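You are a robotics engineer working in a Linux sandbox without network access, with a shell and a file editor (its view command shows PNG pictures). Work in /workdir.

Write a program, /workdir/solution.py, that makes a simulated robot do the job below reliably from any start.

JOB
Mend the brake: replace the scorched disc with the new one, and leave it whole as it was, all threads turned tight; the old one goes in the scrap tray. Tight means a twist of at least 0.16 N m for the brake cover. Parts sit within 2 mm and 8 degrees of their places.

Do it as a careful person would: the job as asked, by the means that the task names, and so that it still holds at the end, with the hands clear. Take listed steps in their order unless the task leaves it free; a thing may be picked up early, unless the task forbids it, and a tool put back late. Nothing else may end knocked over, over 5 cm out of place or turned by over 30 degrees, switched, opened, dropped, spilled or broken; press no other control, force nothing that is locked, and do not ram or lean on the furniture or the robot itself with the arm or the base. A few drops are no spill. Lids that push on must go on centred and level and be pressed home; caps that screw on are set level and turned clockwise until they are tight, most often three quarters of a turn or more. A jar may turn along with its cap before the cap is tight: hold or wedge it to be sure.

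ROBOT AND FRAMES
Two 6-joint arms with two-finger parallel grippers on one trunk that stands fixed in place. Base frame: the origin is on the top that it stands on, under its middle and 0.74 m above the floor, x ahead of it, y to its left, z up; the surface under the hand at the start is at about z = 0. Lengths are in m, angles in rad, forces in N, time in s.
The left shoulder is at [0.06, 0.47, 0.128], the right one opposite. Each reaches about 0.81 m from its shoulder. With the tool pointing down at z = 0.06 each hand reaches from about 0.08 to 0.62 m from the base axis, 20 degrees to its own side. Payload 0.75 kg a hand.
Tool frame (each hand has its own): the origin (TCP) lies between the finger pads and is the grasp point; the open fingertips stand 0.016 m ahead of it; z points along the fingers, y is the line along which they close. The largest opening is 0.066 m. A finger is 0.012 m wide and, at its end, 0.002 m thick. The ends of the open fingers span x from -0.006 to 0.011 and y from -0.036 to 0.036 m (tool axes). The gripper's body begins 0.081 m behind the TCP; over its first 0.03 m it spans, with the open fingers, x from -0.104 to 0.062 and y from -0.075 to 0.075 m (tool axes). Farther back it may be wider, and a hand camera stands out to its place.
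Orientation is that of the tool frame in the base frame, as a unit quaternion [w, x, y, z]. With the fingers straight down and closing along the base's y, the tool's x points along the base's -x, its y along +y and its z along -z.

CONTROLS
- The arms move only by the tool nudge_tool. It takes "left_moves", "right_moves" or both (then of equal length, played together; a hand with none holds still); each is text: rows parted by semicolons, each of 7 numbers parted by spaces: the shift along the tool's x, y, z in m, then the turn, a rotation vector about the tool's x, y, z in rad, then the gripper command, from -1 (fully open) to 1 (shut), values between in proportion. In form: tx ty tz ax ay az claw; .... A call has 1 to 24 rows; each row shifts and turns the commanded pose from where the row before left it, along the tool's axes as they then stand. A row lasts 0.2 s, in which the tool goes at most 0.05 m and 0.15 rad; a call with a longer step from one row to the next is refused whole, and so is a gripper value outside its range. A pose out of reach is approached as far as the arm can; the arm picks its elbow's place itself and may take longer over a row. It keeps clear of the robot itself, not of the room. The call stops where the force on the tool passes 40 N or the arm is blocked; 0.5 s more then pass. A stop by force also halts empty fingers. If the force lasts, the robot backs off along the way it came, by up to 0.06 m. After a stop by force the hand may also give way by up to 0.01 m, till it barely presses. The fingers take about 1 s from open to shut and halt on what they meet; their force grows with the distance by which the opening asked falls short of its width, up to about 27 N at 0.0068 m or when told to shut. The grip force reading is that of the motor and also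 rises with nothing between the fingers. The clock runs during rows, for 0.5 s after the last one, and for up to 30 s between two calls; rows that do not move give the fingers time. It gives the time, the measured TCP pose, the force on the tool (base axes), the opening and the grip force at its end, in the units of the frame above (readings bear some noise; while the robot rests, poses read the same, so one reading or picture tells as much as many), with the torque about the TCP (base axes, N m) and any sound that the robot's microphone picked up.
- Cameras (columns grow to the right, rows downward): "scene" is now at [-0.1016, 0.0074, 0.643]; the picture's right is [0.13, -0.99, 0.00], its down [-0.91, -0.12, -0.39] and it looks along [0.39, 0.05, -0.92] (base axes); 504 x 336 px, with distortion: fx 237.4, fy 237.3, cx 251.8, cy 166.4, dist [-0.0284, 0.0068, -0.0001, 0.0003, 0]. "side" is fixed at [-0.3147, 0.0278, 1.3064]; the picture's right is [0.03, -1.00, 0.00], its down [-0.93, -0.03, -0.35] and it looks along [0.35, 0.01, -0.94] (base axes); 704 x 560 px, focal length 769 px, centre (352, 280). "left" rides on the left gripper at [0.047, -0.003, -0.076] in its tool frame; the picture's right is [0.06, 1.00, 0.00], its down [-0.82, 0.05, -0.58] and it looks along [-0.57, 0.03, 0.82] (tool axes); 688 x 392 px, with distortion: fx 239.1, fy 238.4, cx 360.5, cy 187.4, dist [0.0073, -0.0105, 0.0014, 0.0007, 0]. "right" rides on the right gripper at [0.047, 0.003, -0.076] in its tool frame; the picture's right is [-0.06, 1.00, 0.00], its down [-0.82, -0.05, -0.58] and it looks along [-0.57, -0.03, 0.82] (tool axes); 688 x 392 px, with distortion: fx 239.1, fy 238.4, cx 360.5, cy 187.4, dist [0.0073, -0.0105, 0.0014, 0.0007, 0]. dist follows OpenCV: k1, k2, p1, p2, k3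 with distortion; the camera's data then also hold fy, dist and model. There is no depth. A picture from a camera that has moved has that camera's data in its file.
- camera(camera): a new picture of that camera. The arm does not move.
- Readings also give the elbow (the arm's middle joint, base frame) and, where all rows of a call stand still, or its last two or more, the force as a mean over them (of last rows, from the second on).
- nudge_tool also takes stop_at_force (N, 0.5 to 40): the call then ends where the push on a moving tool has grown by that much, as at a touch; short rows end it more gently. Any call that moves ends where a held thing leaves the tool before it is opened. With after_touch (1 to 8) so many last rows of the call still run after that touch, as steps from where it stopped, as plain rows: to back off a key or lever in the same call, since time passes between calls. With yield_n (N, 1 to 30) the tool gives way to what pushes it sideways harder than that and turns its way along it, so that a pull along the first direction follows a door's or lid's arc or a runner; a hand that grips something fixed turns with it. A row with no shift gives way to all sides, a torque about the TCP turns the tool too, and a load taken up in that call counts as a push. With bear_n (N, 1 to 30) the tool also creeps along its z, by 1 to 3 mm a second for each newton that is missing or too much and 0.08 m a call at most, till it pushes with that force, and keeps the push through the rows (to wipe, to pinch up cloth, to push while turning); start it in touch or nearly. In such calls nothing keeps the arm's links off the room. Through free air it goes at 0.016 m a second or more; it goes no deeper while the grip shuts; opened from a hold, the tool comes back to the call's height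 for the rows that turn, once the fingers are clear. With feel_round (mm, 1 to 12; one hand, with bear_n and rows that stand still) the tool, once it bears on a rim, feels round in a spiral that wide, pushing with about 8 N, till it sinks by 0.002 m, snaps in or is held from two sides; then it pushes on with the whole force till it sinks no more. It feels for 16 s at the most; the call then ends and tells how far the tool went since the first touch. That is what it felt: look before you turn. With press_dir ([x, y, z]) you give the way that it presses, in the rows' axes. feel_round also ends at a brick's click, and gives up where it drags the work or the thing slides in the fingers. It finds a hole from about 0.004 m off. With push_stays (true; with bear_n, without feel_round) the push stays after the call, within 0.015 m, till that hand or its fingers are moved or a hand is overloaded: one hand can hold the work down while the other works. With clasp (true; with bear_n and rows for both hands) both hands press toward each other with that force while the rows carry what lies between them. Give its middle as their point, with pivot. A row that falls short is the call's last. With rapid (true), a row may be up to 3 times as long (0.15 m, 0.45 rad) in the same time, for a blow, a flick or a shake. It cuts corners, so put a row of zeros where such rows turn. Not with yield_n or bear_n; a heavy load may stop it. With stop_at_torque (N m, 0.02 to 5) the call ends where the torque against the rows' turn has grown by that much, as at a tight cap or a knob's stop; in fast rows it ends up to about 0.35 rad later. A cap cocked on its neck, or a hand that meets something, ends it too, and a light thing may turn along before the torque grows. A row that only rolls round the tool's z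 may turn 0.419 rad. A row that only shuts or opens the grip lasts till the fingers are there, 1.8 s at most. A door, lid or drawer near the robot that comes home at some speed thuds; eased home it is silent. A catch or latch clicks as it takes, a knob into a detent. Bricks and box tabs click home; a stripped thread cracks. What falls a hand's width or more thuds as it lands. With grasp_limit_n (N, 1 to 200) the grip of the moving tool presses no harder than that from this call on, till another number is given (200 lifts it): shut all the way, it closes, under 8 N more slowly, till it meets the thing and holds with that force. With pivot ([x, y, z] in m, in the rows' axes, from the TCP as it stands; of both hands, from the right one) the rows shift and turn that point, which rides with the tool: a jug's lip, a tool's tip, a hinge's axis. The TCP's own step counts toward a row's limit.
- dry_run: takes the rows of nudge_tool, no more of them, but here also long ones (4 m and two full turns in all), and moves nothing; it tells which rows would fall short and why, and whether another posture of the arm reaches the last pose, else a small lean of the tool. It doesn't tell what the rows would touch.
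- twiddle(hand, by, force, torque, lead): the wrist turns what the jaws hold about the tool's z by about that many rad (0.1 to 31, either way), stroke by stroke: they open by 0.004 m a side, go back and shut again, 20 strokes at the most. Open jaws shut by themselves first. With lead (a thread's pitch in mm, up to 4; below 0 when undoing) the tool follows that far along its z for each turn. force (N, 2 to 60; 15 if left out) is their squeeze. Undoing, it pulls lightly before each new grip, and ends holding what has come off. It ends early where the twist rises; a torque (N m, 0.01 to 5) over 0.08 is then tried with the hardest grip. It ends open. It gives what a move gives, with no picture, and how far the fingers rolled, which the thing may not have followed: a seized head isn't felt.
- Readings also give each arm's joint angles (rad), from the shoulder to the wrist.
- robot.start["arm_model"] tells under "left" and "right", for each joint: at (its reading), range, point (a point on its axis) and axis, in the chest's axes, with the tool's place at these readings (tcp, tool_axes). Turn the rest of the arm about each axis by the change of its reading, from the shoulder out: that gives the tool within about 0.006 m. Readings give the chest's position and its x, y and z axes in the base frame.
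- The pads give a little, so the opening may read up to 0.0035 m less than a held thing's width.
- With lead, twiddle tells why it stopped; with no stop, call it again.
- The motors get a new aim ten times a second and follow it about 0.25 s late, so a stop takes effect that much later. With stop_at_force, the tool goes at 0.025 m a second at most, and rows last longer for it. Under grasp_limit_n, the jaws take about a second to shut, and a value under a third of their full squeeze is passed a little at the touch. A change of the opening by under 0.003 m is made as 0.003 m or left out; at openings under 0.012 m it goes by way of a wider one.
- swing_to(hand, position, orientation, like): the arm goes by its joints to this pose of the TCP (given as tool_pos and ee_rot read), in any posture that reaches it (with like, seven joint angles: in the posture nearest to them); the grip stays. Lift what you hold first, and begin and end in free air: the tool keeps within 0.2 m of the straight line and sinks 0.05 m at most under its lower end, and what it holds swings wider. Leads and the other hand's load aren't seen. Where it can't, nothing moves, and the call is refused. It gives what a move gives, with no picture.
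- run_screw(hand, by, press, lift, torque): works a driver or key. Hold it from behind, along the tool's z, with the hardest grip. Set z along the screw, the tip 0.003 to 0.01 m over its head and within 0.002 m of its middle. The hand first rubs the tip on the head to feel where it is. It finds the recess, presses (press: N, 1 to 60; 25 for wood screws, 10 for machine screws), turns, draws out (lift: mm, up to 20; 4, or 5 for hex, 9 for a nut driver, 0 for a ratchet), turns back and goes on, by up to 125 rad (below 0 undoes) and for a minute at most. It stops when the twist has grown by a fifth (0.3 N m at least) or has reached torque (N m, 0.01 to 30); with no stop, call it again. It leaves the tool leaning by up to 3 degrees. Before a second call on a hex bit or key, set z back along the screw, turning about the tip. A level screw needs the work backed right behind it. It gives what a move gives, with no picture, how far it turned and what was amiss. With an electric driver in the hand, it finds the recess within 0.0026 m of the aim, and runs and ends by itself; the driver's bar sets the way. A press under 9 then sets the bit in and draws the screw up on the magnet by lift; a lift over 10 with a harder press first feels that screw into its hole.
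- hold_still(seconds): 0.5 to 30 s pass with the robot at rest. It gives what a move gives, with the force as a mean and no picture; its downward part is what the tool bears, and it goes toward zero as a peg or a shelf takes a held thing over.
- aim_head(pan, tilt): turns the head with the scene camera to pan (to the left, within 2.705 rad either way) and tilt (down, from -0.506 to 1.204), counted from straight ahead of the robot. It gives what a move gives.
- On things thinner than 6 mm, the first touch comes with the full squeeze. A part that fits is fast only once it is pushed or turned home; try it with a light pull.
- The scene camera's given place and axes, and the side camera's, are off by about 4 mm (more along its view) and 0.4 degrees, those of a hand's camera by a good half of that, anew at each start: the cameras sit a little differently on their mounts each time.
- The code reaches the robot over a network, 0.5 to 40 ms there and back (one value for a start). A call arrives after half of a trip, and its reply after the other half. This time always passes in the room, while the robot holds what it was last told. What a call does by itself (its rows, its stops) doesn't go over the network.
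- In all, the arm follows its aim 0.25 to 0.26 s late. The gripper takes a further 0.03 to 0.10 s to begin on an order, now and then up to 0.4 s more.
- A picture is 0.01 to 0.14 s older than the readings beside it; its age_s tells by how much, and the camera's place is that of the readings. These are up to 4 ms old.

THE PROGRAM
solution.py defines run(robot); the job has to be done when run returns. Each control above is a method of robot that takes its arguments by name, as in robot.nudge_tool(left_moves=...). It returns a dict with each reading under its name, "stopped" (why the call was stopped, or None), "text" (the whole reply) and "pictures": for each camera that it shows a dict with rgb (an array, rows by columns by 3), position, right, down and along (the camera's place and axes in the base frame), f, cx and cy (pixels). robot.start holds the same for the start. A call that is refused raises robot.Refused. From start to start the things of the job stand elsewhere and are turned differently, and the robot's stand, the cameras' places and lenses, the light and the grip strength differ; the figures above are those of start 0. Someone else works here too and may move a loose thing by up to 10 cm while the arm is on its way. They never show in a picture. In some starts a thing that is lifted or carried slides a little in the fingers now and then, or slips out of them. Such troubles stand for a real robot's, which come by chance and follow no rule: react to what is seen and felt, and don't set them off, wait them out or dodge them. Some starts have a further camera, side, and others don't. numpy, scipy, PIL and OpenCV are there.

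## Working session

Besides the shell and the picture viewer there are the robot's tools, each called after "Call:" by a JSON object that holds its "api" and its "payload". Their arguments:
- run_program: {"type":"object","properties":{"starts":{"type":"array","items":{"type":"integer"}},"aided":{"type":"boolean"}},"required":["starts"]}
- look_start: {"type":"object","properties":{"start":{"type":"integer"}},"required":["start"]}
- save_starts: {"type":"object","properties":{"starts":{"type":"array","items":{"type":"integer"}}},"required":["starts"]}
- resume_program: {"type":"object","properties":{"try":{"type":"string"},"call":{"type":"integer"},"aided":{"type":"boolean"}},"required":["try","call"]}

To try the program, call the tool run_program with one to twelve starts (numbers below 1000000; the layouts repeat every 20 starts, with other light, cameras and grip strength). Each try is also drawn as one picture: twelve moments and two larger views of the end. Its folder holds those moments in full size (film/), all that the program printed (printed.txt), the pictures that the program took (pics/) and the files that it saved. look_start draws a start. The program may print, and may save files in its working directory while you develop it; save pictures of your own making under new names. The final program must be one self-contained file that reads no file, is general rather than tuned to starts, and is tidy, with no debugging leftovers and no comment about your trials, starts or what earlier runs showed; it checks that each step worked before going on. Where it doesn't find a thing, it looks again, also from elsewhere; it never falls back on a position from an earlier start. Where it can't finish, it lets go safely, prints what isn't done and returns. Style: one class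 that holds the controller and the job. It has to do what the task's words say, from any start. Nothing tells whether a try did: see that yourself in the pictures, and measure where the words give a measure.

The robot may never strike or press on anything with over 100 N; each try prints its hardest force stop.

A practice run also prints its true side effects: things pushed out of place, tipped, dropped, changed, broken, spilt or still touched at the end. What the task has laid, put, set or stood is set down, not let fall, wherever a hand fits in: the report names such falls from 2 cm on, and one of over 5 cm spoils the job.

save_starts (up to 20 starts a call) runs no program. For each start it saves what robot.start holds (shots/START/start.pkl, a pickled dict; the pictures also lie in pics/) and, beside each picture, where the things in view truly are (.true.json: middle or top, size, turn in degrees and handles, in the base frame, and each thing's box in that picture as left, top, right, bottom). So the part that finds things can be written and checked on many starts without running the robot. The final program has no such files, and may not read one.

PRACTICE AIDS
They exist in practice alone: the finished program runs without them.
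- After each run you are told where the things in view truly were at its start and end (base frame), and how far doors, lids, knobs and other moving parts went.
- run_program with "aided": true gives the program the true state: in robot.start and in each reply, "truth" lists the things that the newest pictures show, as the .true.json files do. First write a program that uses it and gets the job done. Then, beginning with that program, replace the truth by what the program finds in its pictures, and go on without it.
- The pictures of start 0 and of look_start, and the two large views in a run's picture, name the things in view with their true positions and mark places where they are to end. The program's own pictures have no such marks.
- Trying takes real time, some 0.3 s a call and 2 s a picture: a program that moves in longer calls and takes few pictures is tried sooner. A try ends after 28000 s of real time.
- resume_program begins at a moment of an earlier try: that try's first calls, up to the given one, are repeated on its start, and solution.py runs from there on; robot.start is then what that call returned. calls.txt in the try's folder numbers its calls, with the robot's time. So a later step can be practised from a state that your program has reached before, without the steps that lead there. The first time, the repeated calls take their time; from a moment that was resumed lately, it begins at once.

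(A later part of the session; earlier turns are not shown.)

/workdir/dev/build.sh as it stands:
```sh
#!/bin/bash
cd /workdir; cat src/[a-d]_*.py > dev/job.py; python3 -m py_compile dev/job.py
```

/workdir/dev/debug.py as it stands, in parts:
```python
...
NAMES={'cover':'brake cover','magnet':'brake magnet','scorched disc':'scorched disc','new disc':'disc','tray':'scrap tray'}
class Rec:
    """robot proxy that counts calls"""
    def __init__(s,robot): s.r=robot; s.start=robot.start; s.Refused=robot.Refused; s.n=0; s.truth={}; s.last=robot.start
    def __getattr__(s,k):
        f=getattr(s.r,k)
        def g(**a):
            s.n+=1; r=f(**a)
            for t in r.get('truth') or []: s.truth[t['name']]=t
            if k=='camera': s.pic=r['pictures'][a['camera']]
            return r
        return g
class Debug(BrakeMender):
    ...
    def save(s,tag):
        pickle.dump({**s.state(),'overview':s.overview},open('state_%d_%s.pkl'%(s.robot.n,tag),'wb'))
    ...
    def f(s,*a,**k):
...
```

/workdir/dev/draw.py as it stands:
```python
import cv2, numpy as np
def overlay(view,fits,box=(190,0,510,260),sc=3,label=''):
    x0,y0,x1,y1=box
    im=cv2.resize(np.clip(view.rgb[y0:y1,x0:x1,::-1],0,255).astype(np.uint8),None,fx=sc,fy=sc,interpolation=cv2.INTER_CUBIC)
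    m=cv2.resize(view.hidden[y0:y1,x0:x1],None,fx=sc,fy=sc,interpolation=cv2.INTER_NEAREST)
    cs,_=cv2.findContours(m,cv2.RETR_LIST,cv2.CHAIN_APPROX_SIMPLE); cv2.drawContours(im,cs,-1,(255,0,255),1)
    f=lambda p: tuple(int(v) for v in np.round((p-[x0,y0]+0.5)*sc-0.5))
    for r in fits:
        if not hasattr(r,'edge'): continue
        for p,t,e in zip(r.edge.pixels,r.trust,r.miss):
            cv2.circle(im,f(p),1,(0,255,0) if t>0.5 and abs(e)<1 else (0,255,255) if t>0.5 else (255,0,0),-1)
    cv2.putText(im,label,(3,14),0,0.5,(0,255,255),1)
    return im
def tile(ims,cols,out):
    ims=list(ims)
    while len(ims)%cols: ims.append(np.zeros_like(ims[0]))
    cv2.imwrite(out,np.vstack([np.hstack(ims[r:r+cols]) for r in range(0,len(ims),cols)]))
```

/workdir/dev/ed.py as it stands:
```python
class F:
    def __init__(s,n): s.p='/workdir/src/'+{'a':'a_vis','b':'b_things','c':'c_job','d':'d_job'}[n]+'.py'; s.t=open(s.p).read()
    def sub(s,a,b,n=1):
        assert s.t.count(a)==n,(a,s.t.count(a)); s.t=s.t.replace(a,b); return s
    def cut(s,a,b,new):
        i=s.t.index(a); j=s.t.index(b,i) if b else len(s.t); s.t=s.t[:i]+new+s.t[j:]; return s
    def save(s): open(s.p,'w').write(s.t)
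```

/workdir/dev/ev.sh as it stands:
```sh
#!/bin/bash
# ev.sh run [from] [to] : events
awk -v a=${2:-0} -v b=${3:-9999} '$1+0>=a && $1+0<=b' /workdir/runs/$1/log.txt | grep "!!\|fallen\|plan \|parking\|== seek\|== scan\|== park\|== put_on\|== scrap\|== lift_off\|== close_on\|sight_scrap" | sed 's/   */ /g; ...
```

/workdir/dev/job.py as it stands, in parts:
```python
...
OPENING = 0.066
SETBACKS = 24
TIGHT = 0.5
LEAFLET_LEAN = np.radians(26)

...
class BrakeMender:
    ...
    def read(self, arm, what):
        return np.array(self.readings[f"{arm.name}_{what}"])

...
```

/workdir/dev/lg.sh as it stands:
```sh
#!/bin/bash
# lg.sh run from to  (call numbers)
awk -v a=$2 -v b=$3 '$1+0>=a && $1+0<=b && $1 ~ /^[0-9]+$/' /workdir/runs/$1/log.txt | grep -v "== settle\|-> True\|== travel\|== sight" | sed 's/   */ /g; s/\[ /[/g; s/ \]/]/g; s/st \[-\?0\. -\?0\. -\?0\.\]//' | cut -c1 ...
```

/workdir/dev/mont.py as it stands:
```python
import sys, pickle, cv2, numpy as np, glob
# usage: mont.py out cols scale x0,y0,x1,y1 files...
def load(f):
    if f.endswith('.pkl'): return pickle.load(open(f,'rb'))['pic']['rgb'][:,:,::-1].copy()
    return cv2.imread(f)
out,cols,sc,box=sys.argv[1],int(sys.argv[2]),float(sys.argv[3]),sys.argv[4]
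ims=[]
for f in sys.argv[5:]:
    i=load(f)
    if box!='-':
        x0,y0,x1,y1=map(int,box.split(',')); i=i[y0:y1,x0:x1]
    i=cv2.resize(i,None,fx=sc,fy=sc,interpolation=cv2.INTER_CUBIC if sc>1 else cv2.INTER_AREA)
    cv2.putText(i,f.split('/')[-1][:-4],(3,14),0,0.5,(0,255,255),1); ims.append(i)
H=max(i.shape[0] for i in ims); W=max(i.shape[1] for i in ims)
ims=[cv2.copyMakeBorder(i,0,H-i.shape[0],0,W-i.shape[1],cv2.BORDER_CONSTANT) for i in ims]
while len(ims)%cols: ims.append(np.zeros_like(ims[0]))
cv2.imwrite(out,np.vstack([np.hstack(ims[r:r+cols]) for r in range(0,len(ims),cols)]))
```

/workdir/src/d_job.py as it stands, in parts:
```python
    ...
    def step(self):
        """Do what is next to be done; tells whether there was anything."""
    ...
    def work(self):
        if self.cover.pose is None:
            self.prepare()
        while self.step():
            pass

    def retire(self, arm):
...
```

Call:
{"api": "run_program", "payload": {"starts": [60,62,63,65,66,68,69,70,71,72], "aided": true}}

```text
start 60: the program ran to its end; ended at 387 s after 317 calls; force stops 0; side effects: brake magnet is still touched; picture: runs/028_start60/film.png
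truly, at the start (base frame, m): disc middle [0.059, 0.17, 0.011], turned 77.0 degrees; brake cover middle [0.205, 0.07, 0.086], turned -90.0 degrees; brake tray top [0.136, -0.147, 0.004], turned -105.0 degrees; brake leaflet middle [0.486, 0.053, 0.133], turned -101.0 degrees; scrap tray middle [0.136, -0.147, 0.014], turned -105.0 degrees
truly, at the end (base frame, m): disc middle [0.059, 0.17, 0.011], turned 77.0 degrees; brake magnet middle [0.321, 0.297, 0.017], turned -75.0 degrees; brake cover middle [0.203, 0.253, 0.032], turned 54.0 degrees; scorched disc middle [0.205, 0.07, 0.072], turned -90.0 degrees; brake tray top [0.136, -0.147, 0.004], turned -105.0 degrees; scrap tray middle [0.136, -0.147, 0.014], turned -105.0 degrees; brake leaflet middle [0.492, 0.052, 0.133], turned -102.0 degrees
Setback: practice drop of the magnet
Setback: the magnet found nothing to stand on
Setback: the magnet found nothing to stand on
Setback: the magnet found nothing to stand on
Setback: the magnet found nothing to stand on
Setback: the magnet found nothing to stand on
Setback: the magnet found nothing to stand on
Setback: the magnet found nothing to stand on
Setback: the magnet found nothing to stand on
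Setback: the magnet found nothing to stand on
Setback: the magnet found nothing to stand on
Not done: the new disc isn't in the brake; the magnet isn't in the brake; the cover isn't in the brake; the scorched disc isn't in the scrap tray; the cover isn't tight
calls 317 real 334

start 62: the program ran to its end; ended at 337 s after 279 calls; force stops 0; side effects: none; picture: runs/028_start62/film.png
truly, at the start (base frame, m): disc middle [0.146, 0.113, 0.011], turned -116.0 degrees; brake cover middle [0.255, 0.02, 0.086], turned -90.0 degrees; brake tray top [0.17, -0.147, 0.004], turned -91.0 degrees; brake leaflet middle [0.43, 0.125, 0.133], turned -83.0 degrees; scrap tray middle [0.17, -0.147, 0.014], turned -91.0 degrees
truly, at the end (base frame, m): disc middle [0.146, 0.113, 0.011], turned -116.0 degrees; brake magnet middle [0.255, 0.02, 0.079], turned -90.0 degrees; brake cover middle [0.396, 0.407, 0.036], turned -167.0 degrees; scorched disc middle [0.255, 0.02, 0.072], turned -90.0 degrees; brake tray top [0.17, -0.147, 0.004], turned -91.0 degrees; scrap tray middle [0.17, -0.147, 0.014], turned -91.0 degrees; brake leaflet middle [0.43, 0.126, 0.133], turned -84.0 degrees
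Setback: practice drop of the cover
Setback: the left arm was stopped: stopped in row 6 (left hand): the held thing left the tool; the commanded pose is now the measured one
Setback: the cover found nothing to stand on
Setback: the cover found nothing to stand on
Setback: the cover found nothing to stand on
Setback: the cover found nothing to stand on
Setback: the cover found nothing to stand on
Setback: the cover found nothing to stand on
Setback: the cover found nothing to stand on
Setback: the cover found nothing to stand on
Setback: the cover found nothing to stand on
Not done: the new disc isn't in the brake; the cover isn't in the brake; the scorched disc isn't in the scrap tray; the cover isn't tight
calls 279 real 237

start 63: the program ran to its end; ended at 1322 s after 831 calls; force stops 0; side effects: none; picture: runs/028_start63/film.png
truly, at the start (base frame, m): disc middle [0.262, 0.269, 0.011], turned -150.0 degrees; brake cover middle [0.205, 0.07, 0.086], turned -90.0 degrees; brake tray top [0.162, -0.138, 0.004], turned -76.0 degrees; brake leaflet middle [0.468, 0.037, 0.133], turned -96.0 degrees; scrap tray middle [0.162, -0.138, 0.014], turned -76.0 degrees
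truly, at the end (base frame, m): disc middle [0.205, 0.07, 0.072], turned 179.0 degrees; brake magnet middle [0.204, 0.07, 0.079], turned -90.0 degrees; brake cover middle [0.134, 0.188, 0.037], turned 21.0 degrees; scorched disc middle [0.16, -0.139, 0.015], turned -81.0 degrees; brake tray top [0.162, -0.138, 0.004], turned -76.0 degrees; scrap tray middle [0.162, -0.138, 0.014], turned -76.0 degrees; brake leaflet middle [0.472, 0.04, 0.133], turned -96.0 degrees
Setback: practice drop of the cover
Setback: the cover isn't where it was
Setback: the cover isn't where it was
Setback: the cover isn't where it was
Setback: the cover isn't where it was
Setback: the cover isn't where it was
Setback: the cover isn't where it was
Setback: the cover isn't to be seen
Setback: the cover isn't where it was
Not done: the cover isn't in the brake; the cover isn't tight
calls 831 real 1022

start 65: the program ran to its end; ended at 1909 s after 1165 calls; force stops 0; side effects: none; picture: runs/028_start65/film.png
truly, at the start (base frame, m): disc middle [0.155, 0.197, 0.011], turned -177.0 degrees; brake cover middle [0.155, -0.03, 0.086], turned -90.0 degrees; brake tray top [0.201, -0.293, 0.004], turned -89.0 degrees; brake leaflet middle [0.428, 0.029, 0.133], turned -104.0 degrees; scrap tray middle [0.201, -0.293, 0.014], turned -89.0 degrees
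truly, at the end (base frame, m): disc middle [0.155, 0.197, 0.011], turned -177.0 degrees; brake magnet middle [0.197, -0.131, 0.019], turned -84.0 degrees; brake cover middle [0.012, -0.21, 0.032], turned -17.0 degrees; scorched disc middle [0.155, -0.03, 0.072], turned -90.0 degrees; brake tray top [0.201, -0.293, 0.004], turned -89.0 degrees; scrap tray middle [0.201, -0.293, 0.014], turned -89.0 degrees; brake leaflet middle [0.428, 0.029, 0.133], turned -104.0 degrees
Setback: practice drop of the cover
Setback: practice drop of the magnet
Setback: the magnet isn't to be seen
Setback: the magnet isn't to be seen
Setback: the magnet isn't to be seen
Setback: the magnet isn't to be seen
Setback: the magnet isn't to be seen
Setback: the magnet isn't to be seen
Setback: the magnet isn't to be seen
Not done: the new disc isn't in the brake; the magnet isn't in the brake; the cover isn't in the brake; the scorched disc isn't in the scrap tray; the cover isn't tight
calls 1165 real 1629

start 66: the program ran to its end; ended at 473 s after 357 calls; force stops 1, the hardest at 43 N; side effects: brake worn was dropped, not set down; picture: runs/028_start66/film.png
truly, at the start (base frame, m): disc middle [0.221, 0.19, 0.011], turned 70.0 degrees; brake cover middle [0.155, 0.02, 0.086], turned -90.0 degrees; brake tray top [0.175, -0.239, 0.004], turned -95.0 degrees; brake leaflet middle [0.398, -0.015, 0.133], turned -84.0 degrees; scrap tray middle [0.175, -0.239, 0.014], turned -95.0 degrees
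truly, at the end (base frame, m): disc middle [0.155, 0.02, 0.072], turned -90.0 degrees; brake cover middle [0.155, 0.02, 0.086], turned 29.0 degrees; scorched disc middle [0.166, -0.218, 0.015], turned -90.0 degrees; brake tray top [0.175, -0.239, 0.004], turned -95.0 degrees; scrap tray middle [0.175, -0.239, 0.014], turned -95.0 degrees; brake leaflet middle [0.398, -0.015, 0.133], turned -84.0 degrees
Setback: practice drop of the cover
Setback: the cover left the fingers
Setback: practice drop of the magnet
Setback: practice drop of the scorched disc
The brake is mended.
calls 357 real 356

start 68: the program ran to its end; ended at 531 s after 456 calls; force stops 0; side effects: none; picture: runs/028_start68/film.png
truly, at the start (base frame, m): disc middle [0.176, 0.234, 0.011], turned -4.0 degrees; brake cover middle [0.155, 0.02, 0.086], turned -90.0 degrees; brake tray top [0.084, -0.242, 0.004], turned -57.0 degrees; brake leaflet middle [0.377, 0.027, 0.133], turned -75.0 degrees; scrap tray middle [0.084, -0.242, 0.014], turned -57.0 degrees
truly, at the end (base frame, m): disc middle [0.155, 0.02, 0.072], turned 90.0 degrees; brake cover middle [0.155, 0.02, 0.086], turned 141.0 degrees; scorched disc middle [0.083, -0.244, 0.015], turned -60.0 degrees; brake tray top [0.084, -0.241, 0.004], turned -57.0 degrees; scrap tray middle [0.084, -0.241, 0.014], turned -57.0 degrees; brake leaflet middle [0.377, 0.027, 0.133], turned -75.0 degrees
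Setback: practice drop of the cover
Setback: practice drop of the magnet
Setback: practice drop of the magnet
The brake is mended.
calls 456 real 389

start 69: the program ran to its end; ended at 585 s after 472 calls; force stops 0; side effects: none; picture: runs/028_start69/film.png
truly, at the start (base frame, m): disc middle [0.058, 0.1, 0.011], turned 77.0 degrees; brake cover middle [0.255, 0.02, 0.086], turned -90.0 degrees; brake tray top [0.178, -0.182, 0.004], turned -108.0 degrees; brake leaflet middle [0.521, 0.043, 0.133], turned -91.0 degrees; scrap tray middle [0.178, -0.182, 0.014], turned -108.0 degrees
truly, at the end (base frame, m): disc middle [0.255, 0.02, 0.072], turned 0.0 degrees; brake cover middle [0.255, 0.02, 0.086], turned 104.0 degrees; scorched disc middle [0.179, -0.181, 0.015], turned -116.0 degrees; brake tray top [0.178, -0.182, 0.004], turned -108.0 degrees; scrap tray middle [0.178, -0.182, 0.014], turned -108.0 degrees
Setback: practice drop of the magnet
Setback: practice drop of the new disc
Setback: practice drop of the new disc
The brake is mended.
calls 472 real 462

start 70: the program ran to its end; ended at 326 s after 226 calls; force stops 4, the hardest at 49 N; side effects: brake magnet is still touched; picture: runs/028_start70/film.png
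truly, at the start (base frame, m): disc middle [0.096, 0.128, 0.011], turned 81.0 degrees; brake cover middle [0.155, -0.03, 0.086], turned -90.0 degrees; brake tray top [0.037, -0.155, 0.004], turned -64.0 degrees; brake leaflet middle [0.418, -0.041, 0.133], turned -102.0 degrees; scrap tray middle [0.037, -0.155, 0.014], turned -64.0 degrees
truly, at the end (base frame, m): disc middle [0.096, 0.128, 0.011], turned 81.0 degrees; brake magnet middle [0.157, -0.381, 0.031], turned 114.0 degrees; brake cover middle [0.217, -0.387, 0.032], turned 129.0 degrees; scorched disc middle [0.155, -0.03, 0.072], turned -90.0 degrees; brake tray top [0.037, -0.155, 0.004], turned -64.0 degrees; scrap tray middle [0.037, -0.155, 0.014], turned -64.0 degrees; brake leaflet middle [0.418, -0.041, 0.133], turned -102.0 degrees
Setback: practice drop of the cover
Setback: practice drop of the magnet
Setback: the right arm was stopped: stopped in row 8 (right hand): the force on the tool passed its limit at 45 N (the readings are from after the stop); the commanded pose is now the measured one
Setback: the right arm was stopped: stopped in row 7 (right hand): the force on the tool passed its limit at 47 N (the readings are from after the stop); the commanded pose is now the measured one
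Setback: the right arm was stopped: stopped in row 7 (right hand): the force on the tool passed its limit at 49 N (the readings are from after the stop); the commanded pose is now the measured one
Setback: the right arm was stopped: stopped in row 7 (right hand): the force on the tool passed its limit at 48 N (the readings are from after the stop); the commanded pose is now the measured one
Setback: the magnet isn't where it was
Setback: the magnet isn't where it was
Setback: the magnet isn't where it was
Not done: the new disc isn't in the brake; the magnet isn't in the brake; the cover isn't in the brake; the scorched disc isn't in the scrap tray; the cover isn't tight
calls 226 real 338

start 71: the program ran to its end; ended at 1214 s after 868 calls; force stops 0; side effects: brake magnet on the floor; picture: runs/028_start71/film.png
truly, at the start (base frame, m): disc middle [0.198, 0.188, 0.011], turned 125.0 degrees; brake cover middle [0.255, 0.02, 0.086], turned -90.0 degrees; brake tray top [0.145, -0.199, 0.004], turned -56.0 degrees; brake leaflet middle [0.497, 0.004, 0.133], turned -87.0 degrees; scrap tray middle [0.145, -0.199, 0.014], turned -56.0 degrees
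truly, at the end (base frame, m): disc middle [0.198, 0.188, 0.011], turned 125.0 degrees; brake cover middle [0.338, 0.292, 0.032], turned 3.0 degrees; scorched disc middle [0.255, 0.02, 0.072], turned -90.0 degrees; brake tray top [0.145, -0.199, 0.004], turned -56.0 degrees; scrap tray middle [0.145, -0.199, 0.014], turned -56.0 degrees
Setback: the cover left the fingers
Setback: practice drop of the magnet
Setback: the magnet isn't to be seen
Setback: the magnet isn't to be seen
Setback: the magnet isn't to be seen
Setback: the magnet isn't to be seen
Setback: the magnet isn't to be seen
Setback: the magnet isn't to be seen
Setback: the magnet isn't to be seen
Not done: the new disc isn't in the brake; the magnet isn't in the brake; the cover isn't in the brake; the scorched disc isn't in the scrap tray; the cover isn't tight
calls 868 real 883

start 72: the program did not end by itself; ended at 44894 s after 45743 calls; force stops 0; side effects: brake disc is still touched; brake worn was dropped, not set down; picture: runs/028_start72/film.png
truly, at the start (base frame, m): disc middle [0.132, 0.186, 0.011], turned -137.0 degrees; brake cover middle [0.155, 0.07, 0.086], turned -90.0 degrees; brake tray top [0.123, -0.126, 0.004], turned -106.0 degrees; brake leaflet middle [0.404, 0.147, 0.133], turned -84.0 degrees
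truly, at the end (base frame, m): disc middle [-0.037, 0.181, 0.014], turned -122.0 degrees; brake magnet middle [0.176, 0.297, 0.014], turned -89.0 degrees; brake cover middle [0.03, 0.242, 0.032], turned -51.0 degrees; scorched disc middle [0.132, -0.015, 0.015], turned 88.0 degrees; brake tray top [0.123, -0.126, 0.004], turned -106.0 degrees; scrap tray middle [0.123, -0.126, 0.014], turned -106.0 degrees
Setback: practice drop of the cover
Setback: practice drop of the scorched disc
Setback: the scorched disc isn't where it was
Setback: the scorched disc isn't where it was
```

```bash
cd /workdir; du -sh runs/028_start72; head -c 3000000 runs/028_start72/log.txt > /tmp/l72; cp /tmp/l72 runs/028_start72/log.txt; (cd runs/028_start72; ls o | awk -F. '$1+0>700' | sed 's|^|o/|' | xargs rm -f; ls | grep '^state_' | awk -F_ '$2+0>700' | xargs rm -f; rm -rf pics); n=$(grep "DROP scorched" /tmp/l72 | awk '{print $1}'); dev/ev.sh 028_start72 $n 480 125 | grep -v "plan right\|== scan\|sight_scrap" | uniq | awk 'NR<=60' | cut -c1-125
```

```text
29G	runs/028_start72
 254 !! DROP scorched disc [-31.6 -166.9 123.7] tilt[0. -0.8] yaw -8.1
 254 !! practice drop of the scorched disc
 257 == seek scorched disc
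 260 fallen scorched disc of 60: 0.55 n40 lean 131 low 2.9 mid [136.8 -15.1 18.8] T(132 -15 15 y88.0 t155)
 263 fallen scorched disc of 176: 0.81 n90 lean 142 low -0.3 mid [135.5 -18.8 15.1] T(132 -15 15 y88.0 t155)
 266 plan left scorched disc askew [134. -17.2 30.3] [-47.2 20.] cost 23.82 w44 room -15 False
 271 fallen scorched disc of 81: 0.72 n21 lean 179 low 5.1 mid [-127.9 -127. 15.1] T(132 -15 15 y88.0 t155)
 271 !! the scorched disc isn't where it was
 274 == seek scorched disc
 277 fallen scorched disc of 148: 0.61 n78 lean 20 low 13.0 mid [135.5 -20.4 30.3] T(132 -15 15 y88.0 t155)
 280 fallen scorched disc of 148: 0.57 n74 lean 158 low 1.1 mid [131.9 -15.7 14.9] T(132 -15 15 y88.0 t155)
 286 fallen scorched disc of 176: 0.98 n33 lean 5 low -0.7 mid [134.4 187.3 11.5] T(132 -15 15 y88.0 t155)
 290 fallen scorched disc of 20: 0.93 n84 lean 179 low -11.5 mid [133.2 187.5 -1.3] T(132 -15 15 y88.0 t155)
 294 plan left scorched disc askew [134.8 188.3 16.1] [30. 10.] cost 9.40 w44 room 5 False
 298 fallen scorched disc of 265: 0.65 n32 lean 25 low 64.9 mid [152.2 101.3 83.9] T(132 -15 15 y88.0 t155)
 298 !! the scorched disc isn't where it was
 301 == seek scorched disc
 304 fallen scorched disc of 128: 0.75 n40 lean 115 low 4.1 mid [586.6 486.9 21.6] T(132 -15 15 y88.0 t155)
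 308 fallen scorched disc none T(132 -15 15 y88.0 t155)
 315 fallen scorched disc of 176: 0.91 n57 lean 1 low -0.2 mid [135.3 187.6 10.3] T(132 -15 15 y88.0 t155)
 319 fallen scorched disc of 16: 0.97 n94 lean 178 low -12.3 mid [133.1 187.4 -2.1] T(132 -15 15 y88.0 t155)
 323 plan left scorched disc askew [136. 188.9 14.9] [-150. -20.] cost 9.54 w44 room 5 False
 327 fallen scorched disc of 21: 0.99 n68 lean 0 low -2.5 mid [180.6 208.9 7.8] T(132 -15 15 y88.0 t155)
 327 plan left scorched disc table [180.6 209. 23.] [-150. 0.] cost 0.72 w24 room 22 True
 329 fallen scorched disc of 16: 1.00 n94 lean 0 low 4.3 mid [219. 212.7 14.6] T(132 -15 15 y88.0 t155)
 329 plan left scorched disc table [219.1 212.7 23.] [-105. 0.] cost 0.04 w24 room 30 True
 331 plan left scorched disc table [218.9 214.9 23.] [-105. 0.] cost 0.00 w24 room 31 True
 333 plan left scorched disc table [218.5 214.6 23.] [-105. 0.] cost 0.00 w24 room 30 True
 334 == close_on left scorched disc
 338 == park left
 338 parking [-40. 140. 22.4] [0. 0.] room 30
 352 plan left scorched disc table [-41.3 136.4 23.] [-0.6 0.] cost 0.15 w24 room 26 True
 356 plan left scorched disc table [-41. 135.4 23.] [-255.6 0.] cost 0.22 w24 room 30 True
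 360 plan left scorched disc table [-40. 134.5 23.] [-255.6 0.] cost 0.01 w24 room 29 True
 362 plan left scorched disc table [-40.1 135.7 23.] [-255.6 0.] cost 0.00 w24 room 30 True
 362 == close_on left scorched disc
 368 == park left
 368 parking [-40. 140. 23.3] [0. 0.] room 30
 383 plan left scorched disc table [-40.5 137.8 23.] [0.1 0.] cost 0.04 w24 room 28 True
 387 plan left scorched disc table [-40.1 137.2 23.] [0.1 0.] cost 0.07 w24 room 27 True
 389 plan left scorched disc table [-40.1 137.9 23.] [0.1 0.] cost 0.04 w24 room 28 True
 389 == close_on left scorched disc
 395 == park left
 395 parking [-40. 140. 23.2] [0. 0.] room 30
 407 plan left scorched disc table [-41.9 139.7 23.] [0. 0.] cost 0.00 w24 room 30 True
 411 plan left scorched disc table [-41.4 139. 23.] [0. 0.] cost 0.01 w24 room 29 True
 413 plan left scorched disc table [-41.9 139.5 23.] [0. 0.] cost 0.00 w24 room 30 True
 413 == close_on left scorched disc
 417 == park left
 417 parking [-40. 140. 21.4] [0. 0.] room 30
 430 plan left scorched disc table [-39.8 140.1 23.] [0.4 0.] cost 0.00 w24 room 31 True
 434 plan left scorched disc table [-39.3 139.8 23.] [0.4 0.] cost 0.00 w24 room 30 True
 436 plan left scorched disc table [-39.9 140.2 23.] [0.4 0.] cost 0.00 w24 room 31 True
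 436 == close_on left scorched disc
 440 == park left
 440 parking [-40. 140. 21.7] [0. 0.] room 30
 452 plan left scorched disc table [-42.1 140. 23.] [-0.2 0.] cost 0.00 w24 room 30 True
 456 plan left scorched disc table [-42.2 139.4 23.] [-0.2 0.] cost 0.00 w24 room 29 True
 458 plan left scorched disc table [-42.4 140.1 23.] [-0.2 0.] cost 0.00 w24 room 30 True
 458 == close_on left scorched disc
```

```bash
cd /workdir; python3 - <<'E'
import sys; sys.path.insert(0,'dev')
from ed import F
F('a').sub("SETBACKS = 24\n","SETBACKS = 24\nPATIENCE = 2400\n").save()
F('d').sub('''        while self.step():
            pass
''','''        while self.readings["time_s"] < PATIENCE and self.step():
            pass
''').save()
t=open('dev/debug.py').read()
t=t.replace("s.n+=1; r=f(**a)","s.n+=1\n            if s.n>900 or time.time()-s.t0>1300: raise Enough('practice limit')\n            r=f(**a)").replace("s.n=0; s.truth={}","s.n=0; s.t0=time.time(); s.truth={}").replace("class Rec:","class Enough(Exception): pass\nclass Rec:")
open('dev/debug.py','w').write(t)
E
dev/build.sh; rm -rf runs/028_start72/film runs/028_start72/joints.txt runs/028_start72/calls.txt; du -sh runs/028_start72
for r in 63 65 70 60; do echo "-- $r"; n=$(grep "DROP" runs/028_start$r/log.txt | tail -1 | awk '{print $1}'); dev/ev.sh 028_start$r $n $((n+90)) 128 | grep -v "== scan\|== seek\|practice drop" | uniq | head -15; done
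```

```text
356M	runs/028_start72
-- 63
 236 !! DROP cover [-35.7 135. 57.5] tilt[0.4 -0.8] yaw -121.7
 242 fallen cover of 40: 0.96 n54 lean 89 low -0.5 mid [163.6 -81.7 36.9] T(134 188 37 y21.0 t90)
 246 fallen cover of 20: 0.24 n48 lean 131 low -0.1 mid [148.7 -143.9 36.4] T(134 188 37 y21.0 t90)
 252 fallen cover of 40: 0.43 n39 lean 0 low -0.1 mid [129.9 186.7 31.4] T(134 188 37 y21.0 t90)
 255 fallen cover of 108: 0.48 n44 lean 0 low -1.2 mid [130.9 186.8 30.4] T(134 188 37 y21.0 t90)
 260 fallen cover none T(134 188 37 y21.0 t90)
 264 fallen cover of 40: 0.73 n61 lean 104 low 6.3 mid [499.8 296.2 45.] T(134 188 37 y21.0 t90)
 269 fallen cover none T(134 188 37 y21.0 t90)
 276 fallen cover of 128: 0.45 n42 lean 0 low -1.2 mid [130.8 186.4 30.4] T(134 188 37 y21.0 t90)
 279 fallen cover of 40: 0.44 n41 lean 0 low -0.9 mid [130.9 187.1 30.6] T(134 188 37 y21.0 t90)
 283 fallen cover none T(134 188 37 y21.0 t90)
 287 fallen cover of 40: 0.47 n40 lean 76 low -2.1 mid [-190.5 -326.1 41.1] T(134 188 37 y21.0 t90)
 290 fallen cover of 60: 0.84 n45 lean 81 low 1.4 mid [316.5 -113.3 42.6] T(134 188 37 y21.0 t90)
 294 plan left cover askew [310.6 -85.2 55.6] [-78.1 -30.] cost 3.47 w42 room 28 False
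 294 plan right cover askew [310.2 -83.4 55.] [101.9 10.] cost 3.40 w42 room 28 False
-- 65
 160 !! DROP magnet [57.4 -133.6 83.3] tilt[-0.4 -0.1] yaw 0.1
 166 fallen magnet of 40: 0.66 n42 lean 179 low -3.8 mid [186.4 -137.2 10.1] T(197 -131 19 y-84.0 t9)
 169 fallen magnet of 41: 0.57 n152 lean 2 low 2.7 mid [195.6 -136.9 17.3] T(197 -131 19 y-84.0 t9)
 175 fallen magnet of 41: 0.51 n160 lean 2 low 3.0 mid [194.7 -137.2 17.4] T(197 -131 19 y-84.0 t9)
 178 fallen magnet of 41: 0.53 n163 lean 1 low 2.8 mid [194.8 -137.3 17.2] T(197 -131 19 y-84.0 t9)
 184 fallen magnet of 41: 0.54 n156 lean 1 low 4.6 mid [194. -137.2 19.] T(197 -131 19 y-84.0 t9)
 187 fallen magnet of 41: 0.49 n157 lean 1 low 2.5 mid [195.2 -137.4 16.8] T(197 -131 19 y-84.0 t9)
 190 fallen magnet of 41: 0.61 n186 lean 3 low 3.5 mid [187.5 -135.7 19.] T(197 -131 19 y-84.0 t9)
 193 fallen magnet of 41: 0.49 n140 lean 2 low 2.1 mid [195.1 -137.1 16.7] T(197 -131 19 y-84.0 t9)
 199 fallen magnet of 41: 0.48 n156 lean 2 low 2.0 mid [195.2 -137.2 16.6] T(197 -131 19 y-84.0 t9)
 202 fallen magnet of 41: 0.52 n149 lean 2 low 3.3 mid [194.9 -136.9 17.8] T(197 -131 19 y-84.0 t9)
 205 fallen magnet of 41: 0.58 n178 lean 3 low 4.1 mid [187.6 -135.6 19.3] T(197 -131 19 y-84.0 t9)
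 208 fallen magnet of 41: 0.52 n146 lean 1 low 3.1 mid [195.2 -137.1 17.4] T(197 -131 19 y-84.0 t9)
 214 fallen magnet of 41: 0.48 n148 lean 2 low 4.0 mid [194.3 -137.4 18.4] T(197 -131 19 y-84.0 t9)
 217 fallen magnet of 41: 0.49 n155 lean 1 low 2.0 mid [195.4 -137.3 16.3] T(197 -131 19 y-84.0 t9)
-- 70
 108 !! DROP magnet [8.1 -78.6 109.4] tilt[-0.3 -0.7] yaw -0.2
 114 fallen magnet of 40: 0.76 n125 lean 96 low -5.0 mid [152. -382. 26.3] T(153 -381 31 y92.0 t96)
 117 fallen magnet of 20: 0.83 n94 lean 83 low -5.7 mid [152. -373. 28.] T(153 -381 31 y93.0 t96)
 120 plan left magnet askew [159. -366.2 35.6] [-135.8 -50.] cost 626.35 w44 room -139 False
 120 plan right magnet askew [158. -367.2 36.9] [44.2 10.] cost 9.81 w44 room 5 False
 123 fallen magnet of 21: 0.74 n104 lean 83 low -4.8 mid [148.9 -376.7 28.9] T(154 -381 31 y94.0 t96)
 123 plan right magnet askew [155. -371. 37.8] [43.1 10.] cost 7.47 w44 room 10 False
 125 fallen magnet of 21: 0.73 n103 lean 98 low -0.6 mid [152.9 -374.1 30.4] T(154 -381 31 y94.0 t96)
 125 plan right magnet askew [180.1 -378.9 38.8] [42.9 40.] cost 30.83 w20 room -15 False
 128 fallen magnet of 21: 0.81 n172 lean 97 low -3.2 mid [152.8 -371. 27.9] T(154 -381 31 y96.0 t96)
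 128 plan right magnet askew [179.9 -376.3 36.2] [41.7 40.] cost 33.19 w20 room -18 False
 129 !! the right arm was stopped: stopped in row 8 (right hand): the force on the tool passed its limit at 45 N (the readings a
 132 plan left magnet askew [151.4 -342.7 35.1] [-138.3 -50.] cost 507.60 w20 room -120 False
 132 plan right magnet askew [179.9 -376.3 36.2] [41.7 40.] cost 36.19 w20 room -18 False
 136 fallen magnet of 41: 0.83 n171 lean 97 low -4.1 mid [155.2 -373.6 27.] T(156 -383 30 y111.0 t96)
-- 60
 101 !! DROP magnet [30.3 35. 111.1] tilt[-0.4 -0.3] yaw 0.1
 107 fallen magnet of 20: 0.82 n154 lean 180 low -1.3 mid [360.2 152.5 12.4] T(359 147 14 y-43.0 t180)
 110 fallen magnet of 4: 0.95 n163 lean 180 low -3.7 mid [362.1 154.9 9.9] T(359 147 14 y-43.0 t180)
 114 plan left magnet askew [370.4 175.6 29.3] [-210. 20.] cost 10.36 w20 room 28 False
 114 plan right magnet askew [368. 133. 27.8] [30. -40.] cost 15.73 w20 room 7 False
 114 plan left magnet askew [370.4 175.6 29.3] [-210. 20.] cost 10.36 w20 room 28 False
 119 fallen magnet of 21: 0.75 n117 lean 179 low -1.0 mid [358.2 152.7 12.9] T(359 147 14 y-43.0 t180)
 119 plan left magnet askew [366.7 173.3 32.3] [-210. 20.] cost 10.17 w20 room 28 False
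 122 fallen magnet of 21: 0.80 n110 lean 178 low -0.6 mid [357.4 152. 13.6] T(359 147 14 y-43.0 t180)
 122 plan left magnet askew [366. 172.8 33.] [-210. 20.] cost 10.16 w20 room 28 False
 122 == close_on left magnet
 130 == park left
 130 parking [320. 380. 38.5] [-90. -48.] room 35
 151 fallen magnet of 40: 0.78 n161 lean 117 low -3.8 mid [349.3 356.9 21.9] T(343 343 26 y64.0 t116)
 154 fallen magnet of 60: 0.78 n169 lean 117 low -3.2 mid [348.8 355.9 22.5] T(343 343 26 y64.0 t116)
```

```bash
cd /workdir; python3 dev/mont.py v/m.png 3 0.6 - runs/028_start63/o/0242.jpg runs/028_start63/o/0252.jpg runs/028_start63/o/0255.jpg runs/028_start65/o/0169.jpg runs/028_start70/o/0117.jpg runs/028_start70/o/0128.jpg; dev/ev.sh 028_start60 154 200 128 | grep -v "plan right" | uniq | tail -5; n=$(grep "!! the magnet found" runs/028_start60/log.txt | head -1| awk '{print $1}'); dev/lg.sh 028_start60 $((n-13)) $n 150 | grep " > " | sed 's/Mz [-0-9.]* //' | awk 'NR%2==1'
```

```text
 183 == park left
 183 parking [320. 320. 41.2] [-90. -50.] room 35
 196 !! the magnet found nothing to stand on
 199 == park left
 199 parking [320. 320. 41.2] [-90. -50.] room 35
 168 > l 12 [119.3 246. 77.1] tilt[-1.2 43.6] yaw -91.3 F [1.5 0.3 0.5] w 42.6  T(321 298 73 y-77.0 t31) 
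 171 > l 2 [117.4 246.1 50.2] tilt[-0.3 44.] yaw -89.6 F [-0.2 0.8 -0.1] w 42.6  T(320 298 47 y-78.0 t30) 
 173 > l 2 [117.4 246.4 41.4] tilt[-0.2 43.9] yaw -88.9 F [1.7 0.7 0.4] w 42.6  T(320 298 39 y-78.0 t30) 
 175 > l 2 [117. 246.5 33.1] tilt[-0.2 43.9] yaw -89.2 F [1.9 0.3 0.] w 42.6  T(320 298 31 y-78.0 t30) 
 177 > l 2 [118.1 246.1 27.] tilt[-0.3 44.1] yaw -89.3 F [0.3 1.1 4.3] w 42.4  T(321 297 24 y-76.0 t22) 
 179 > l 2 [118.9 247.2 21.8] tilt[-0.8 43.6] yaw -89.5 F [-4. 3. 5.4] w 42.2  T(322 298 19 y-75.0 t9) 
```

View /workdir/v/m.png

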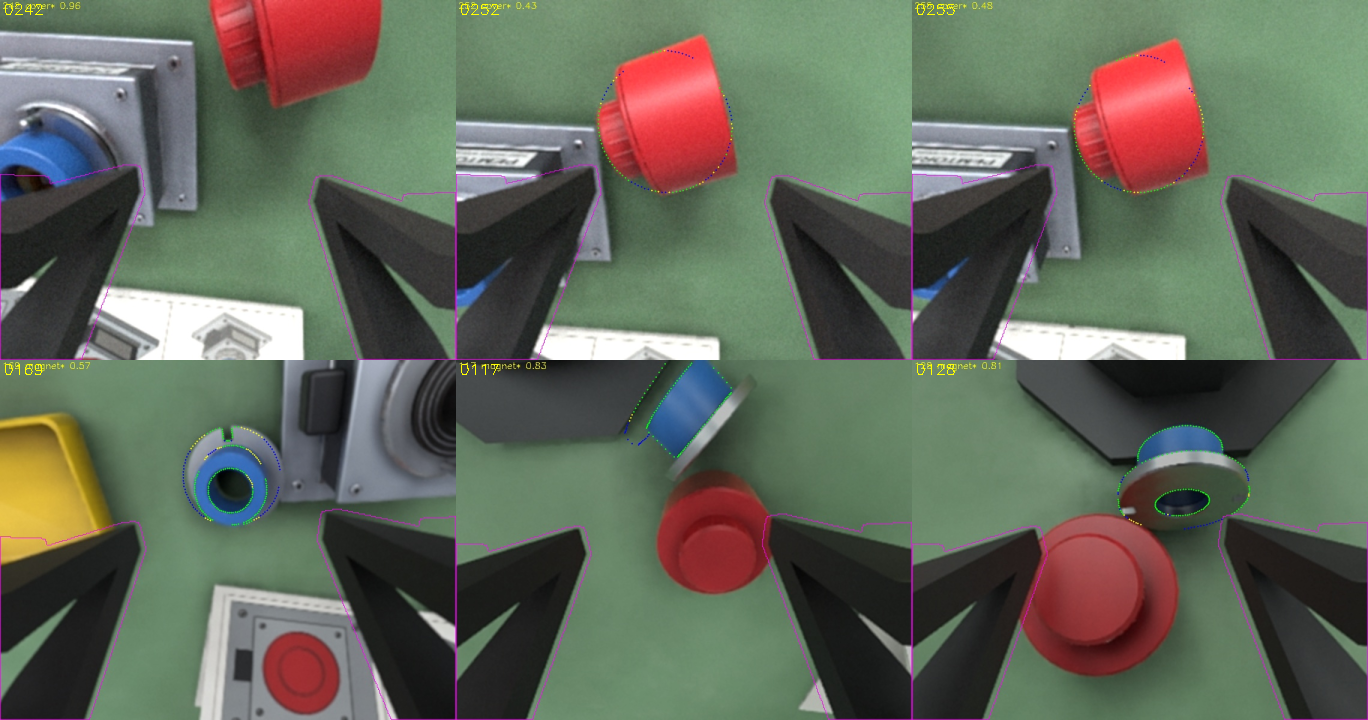

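```bash
cd /workdir; ls; wc -l src/*.py dev/*.py; ls runs | tail -20
```

```text
__pycache__
dev
pics
runs
shots
solution.py
src
start0
v
     5 src/0_doc.py
   335 src/a_vis.py
   256 src/b_things.py
   447 src/c_job.py
   474 src/d_job.py
    43 dev/ba0.py
    35 dev/cal.py
    23 dev/cal1.py
    38 dev/cal2.py
    31 dev/cal3.py
    28 dev/cal4.py
    11 dev/col.py
   113 dev/debug.py
    34 dev/dev2.py
    41 dev/dev3.py
    17 dev/draw.py
     7 dev/ed.py
  1306 dev/fallback_020.py
    44 dev/fing.py
  1512 dev/job.py
    21 dev/kin.py
    50 dev/lib.py
    17 dev/mont.py
    29 dev/off.py
     9 dev/pl.py
     5 dev/sol_drop.py
     5 dev/sol_job.py
    18 dev/st_fr.py
    15 dev/st_fr2.py
     7 dev/st_fr3.py
    16 dev/st_joint.py
    22 dev/st_joint2.py
    17 dev/st_lower.py
    28 dev/t_dry.py
    29 dev/t_fall.py
    21 dev/t_hand.py
    16 dev/t_scene.py
    22 dev/t_wide.py
    80 dev/tip.py
   320 dev/vis.py
  5547 total
027_start60
027_start61
027_start62
027_start63
027_start64
027_start65
027_start66
027_start67
027_start68
027_start69
028_start60
028_start62
028_start63
028_start65
028_start66
028_start68
028_start69
028_start70
028_start71
028_start72
```

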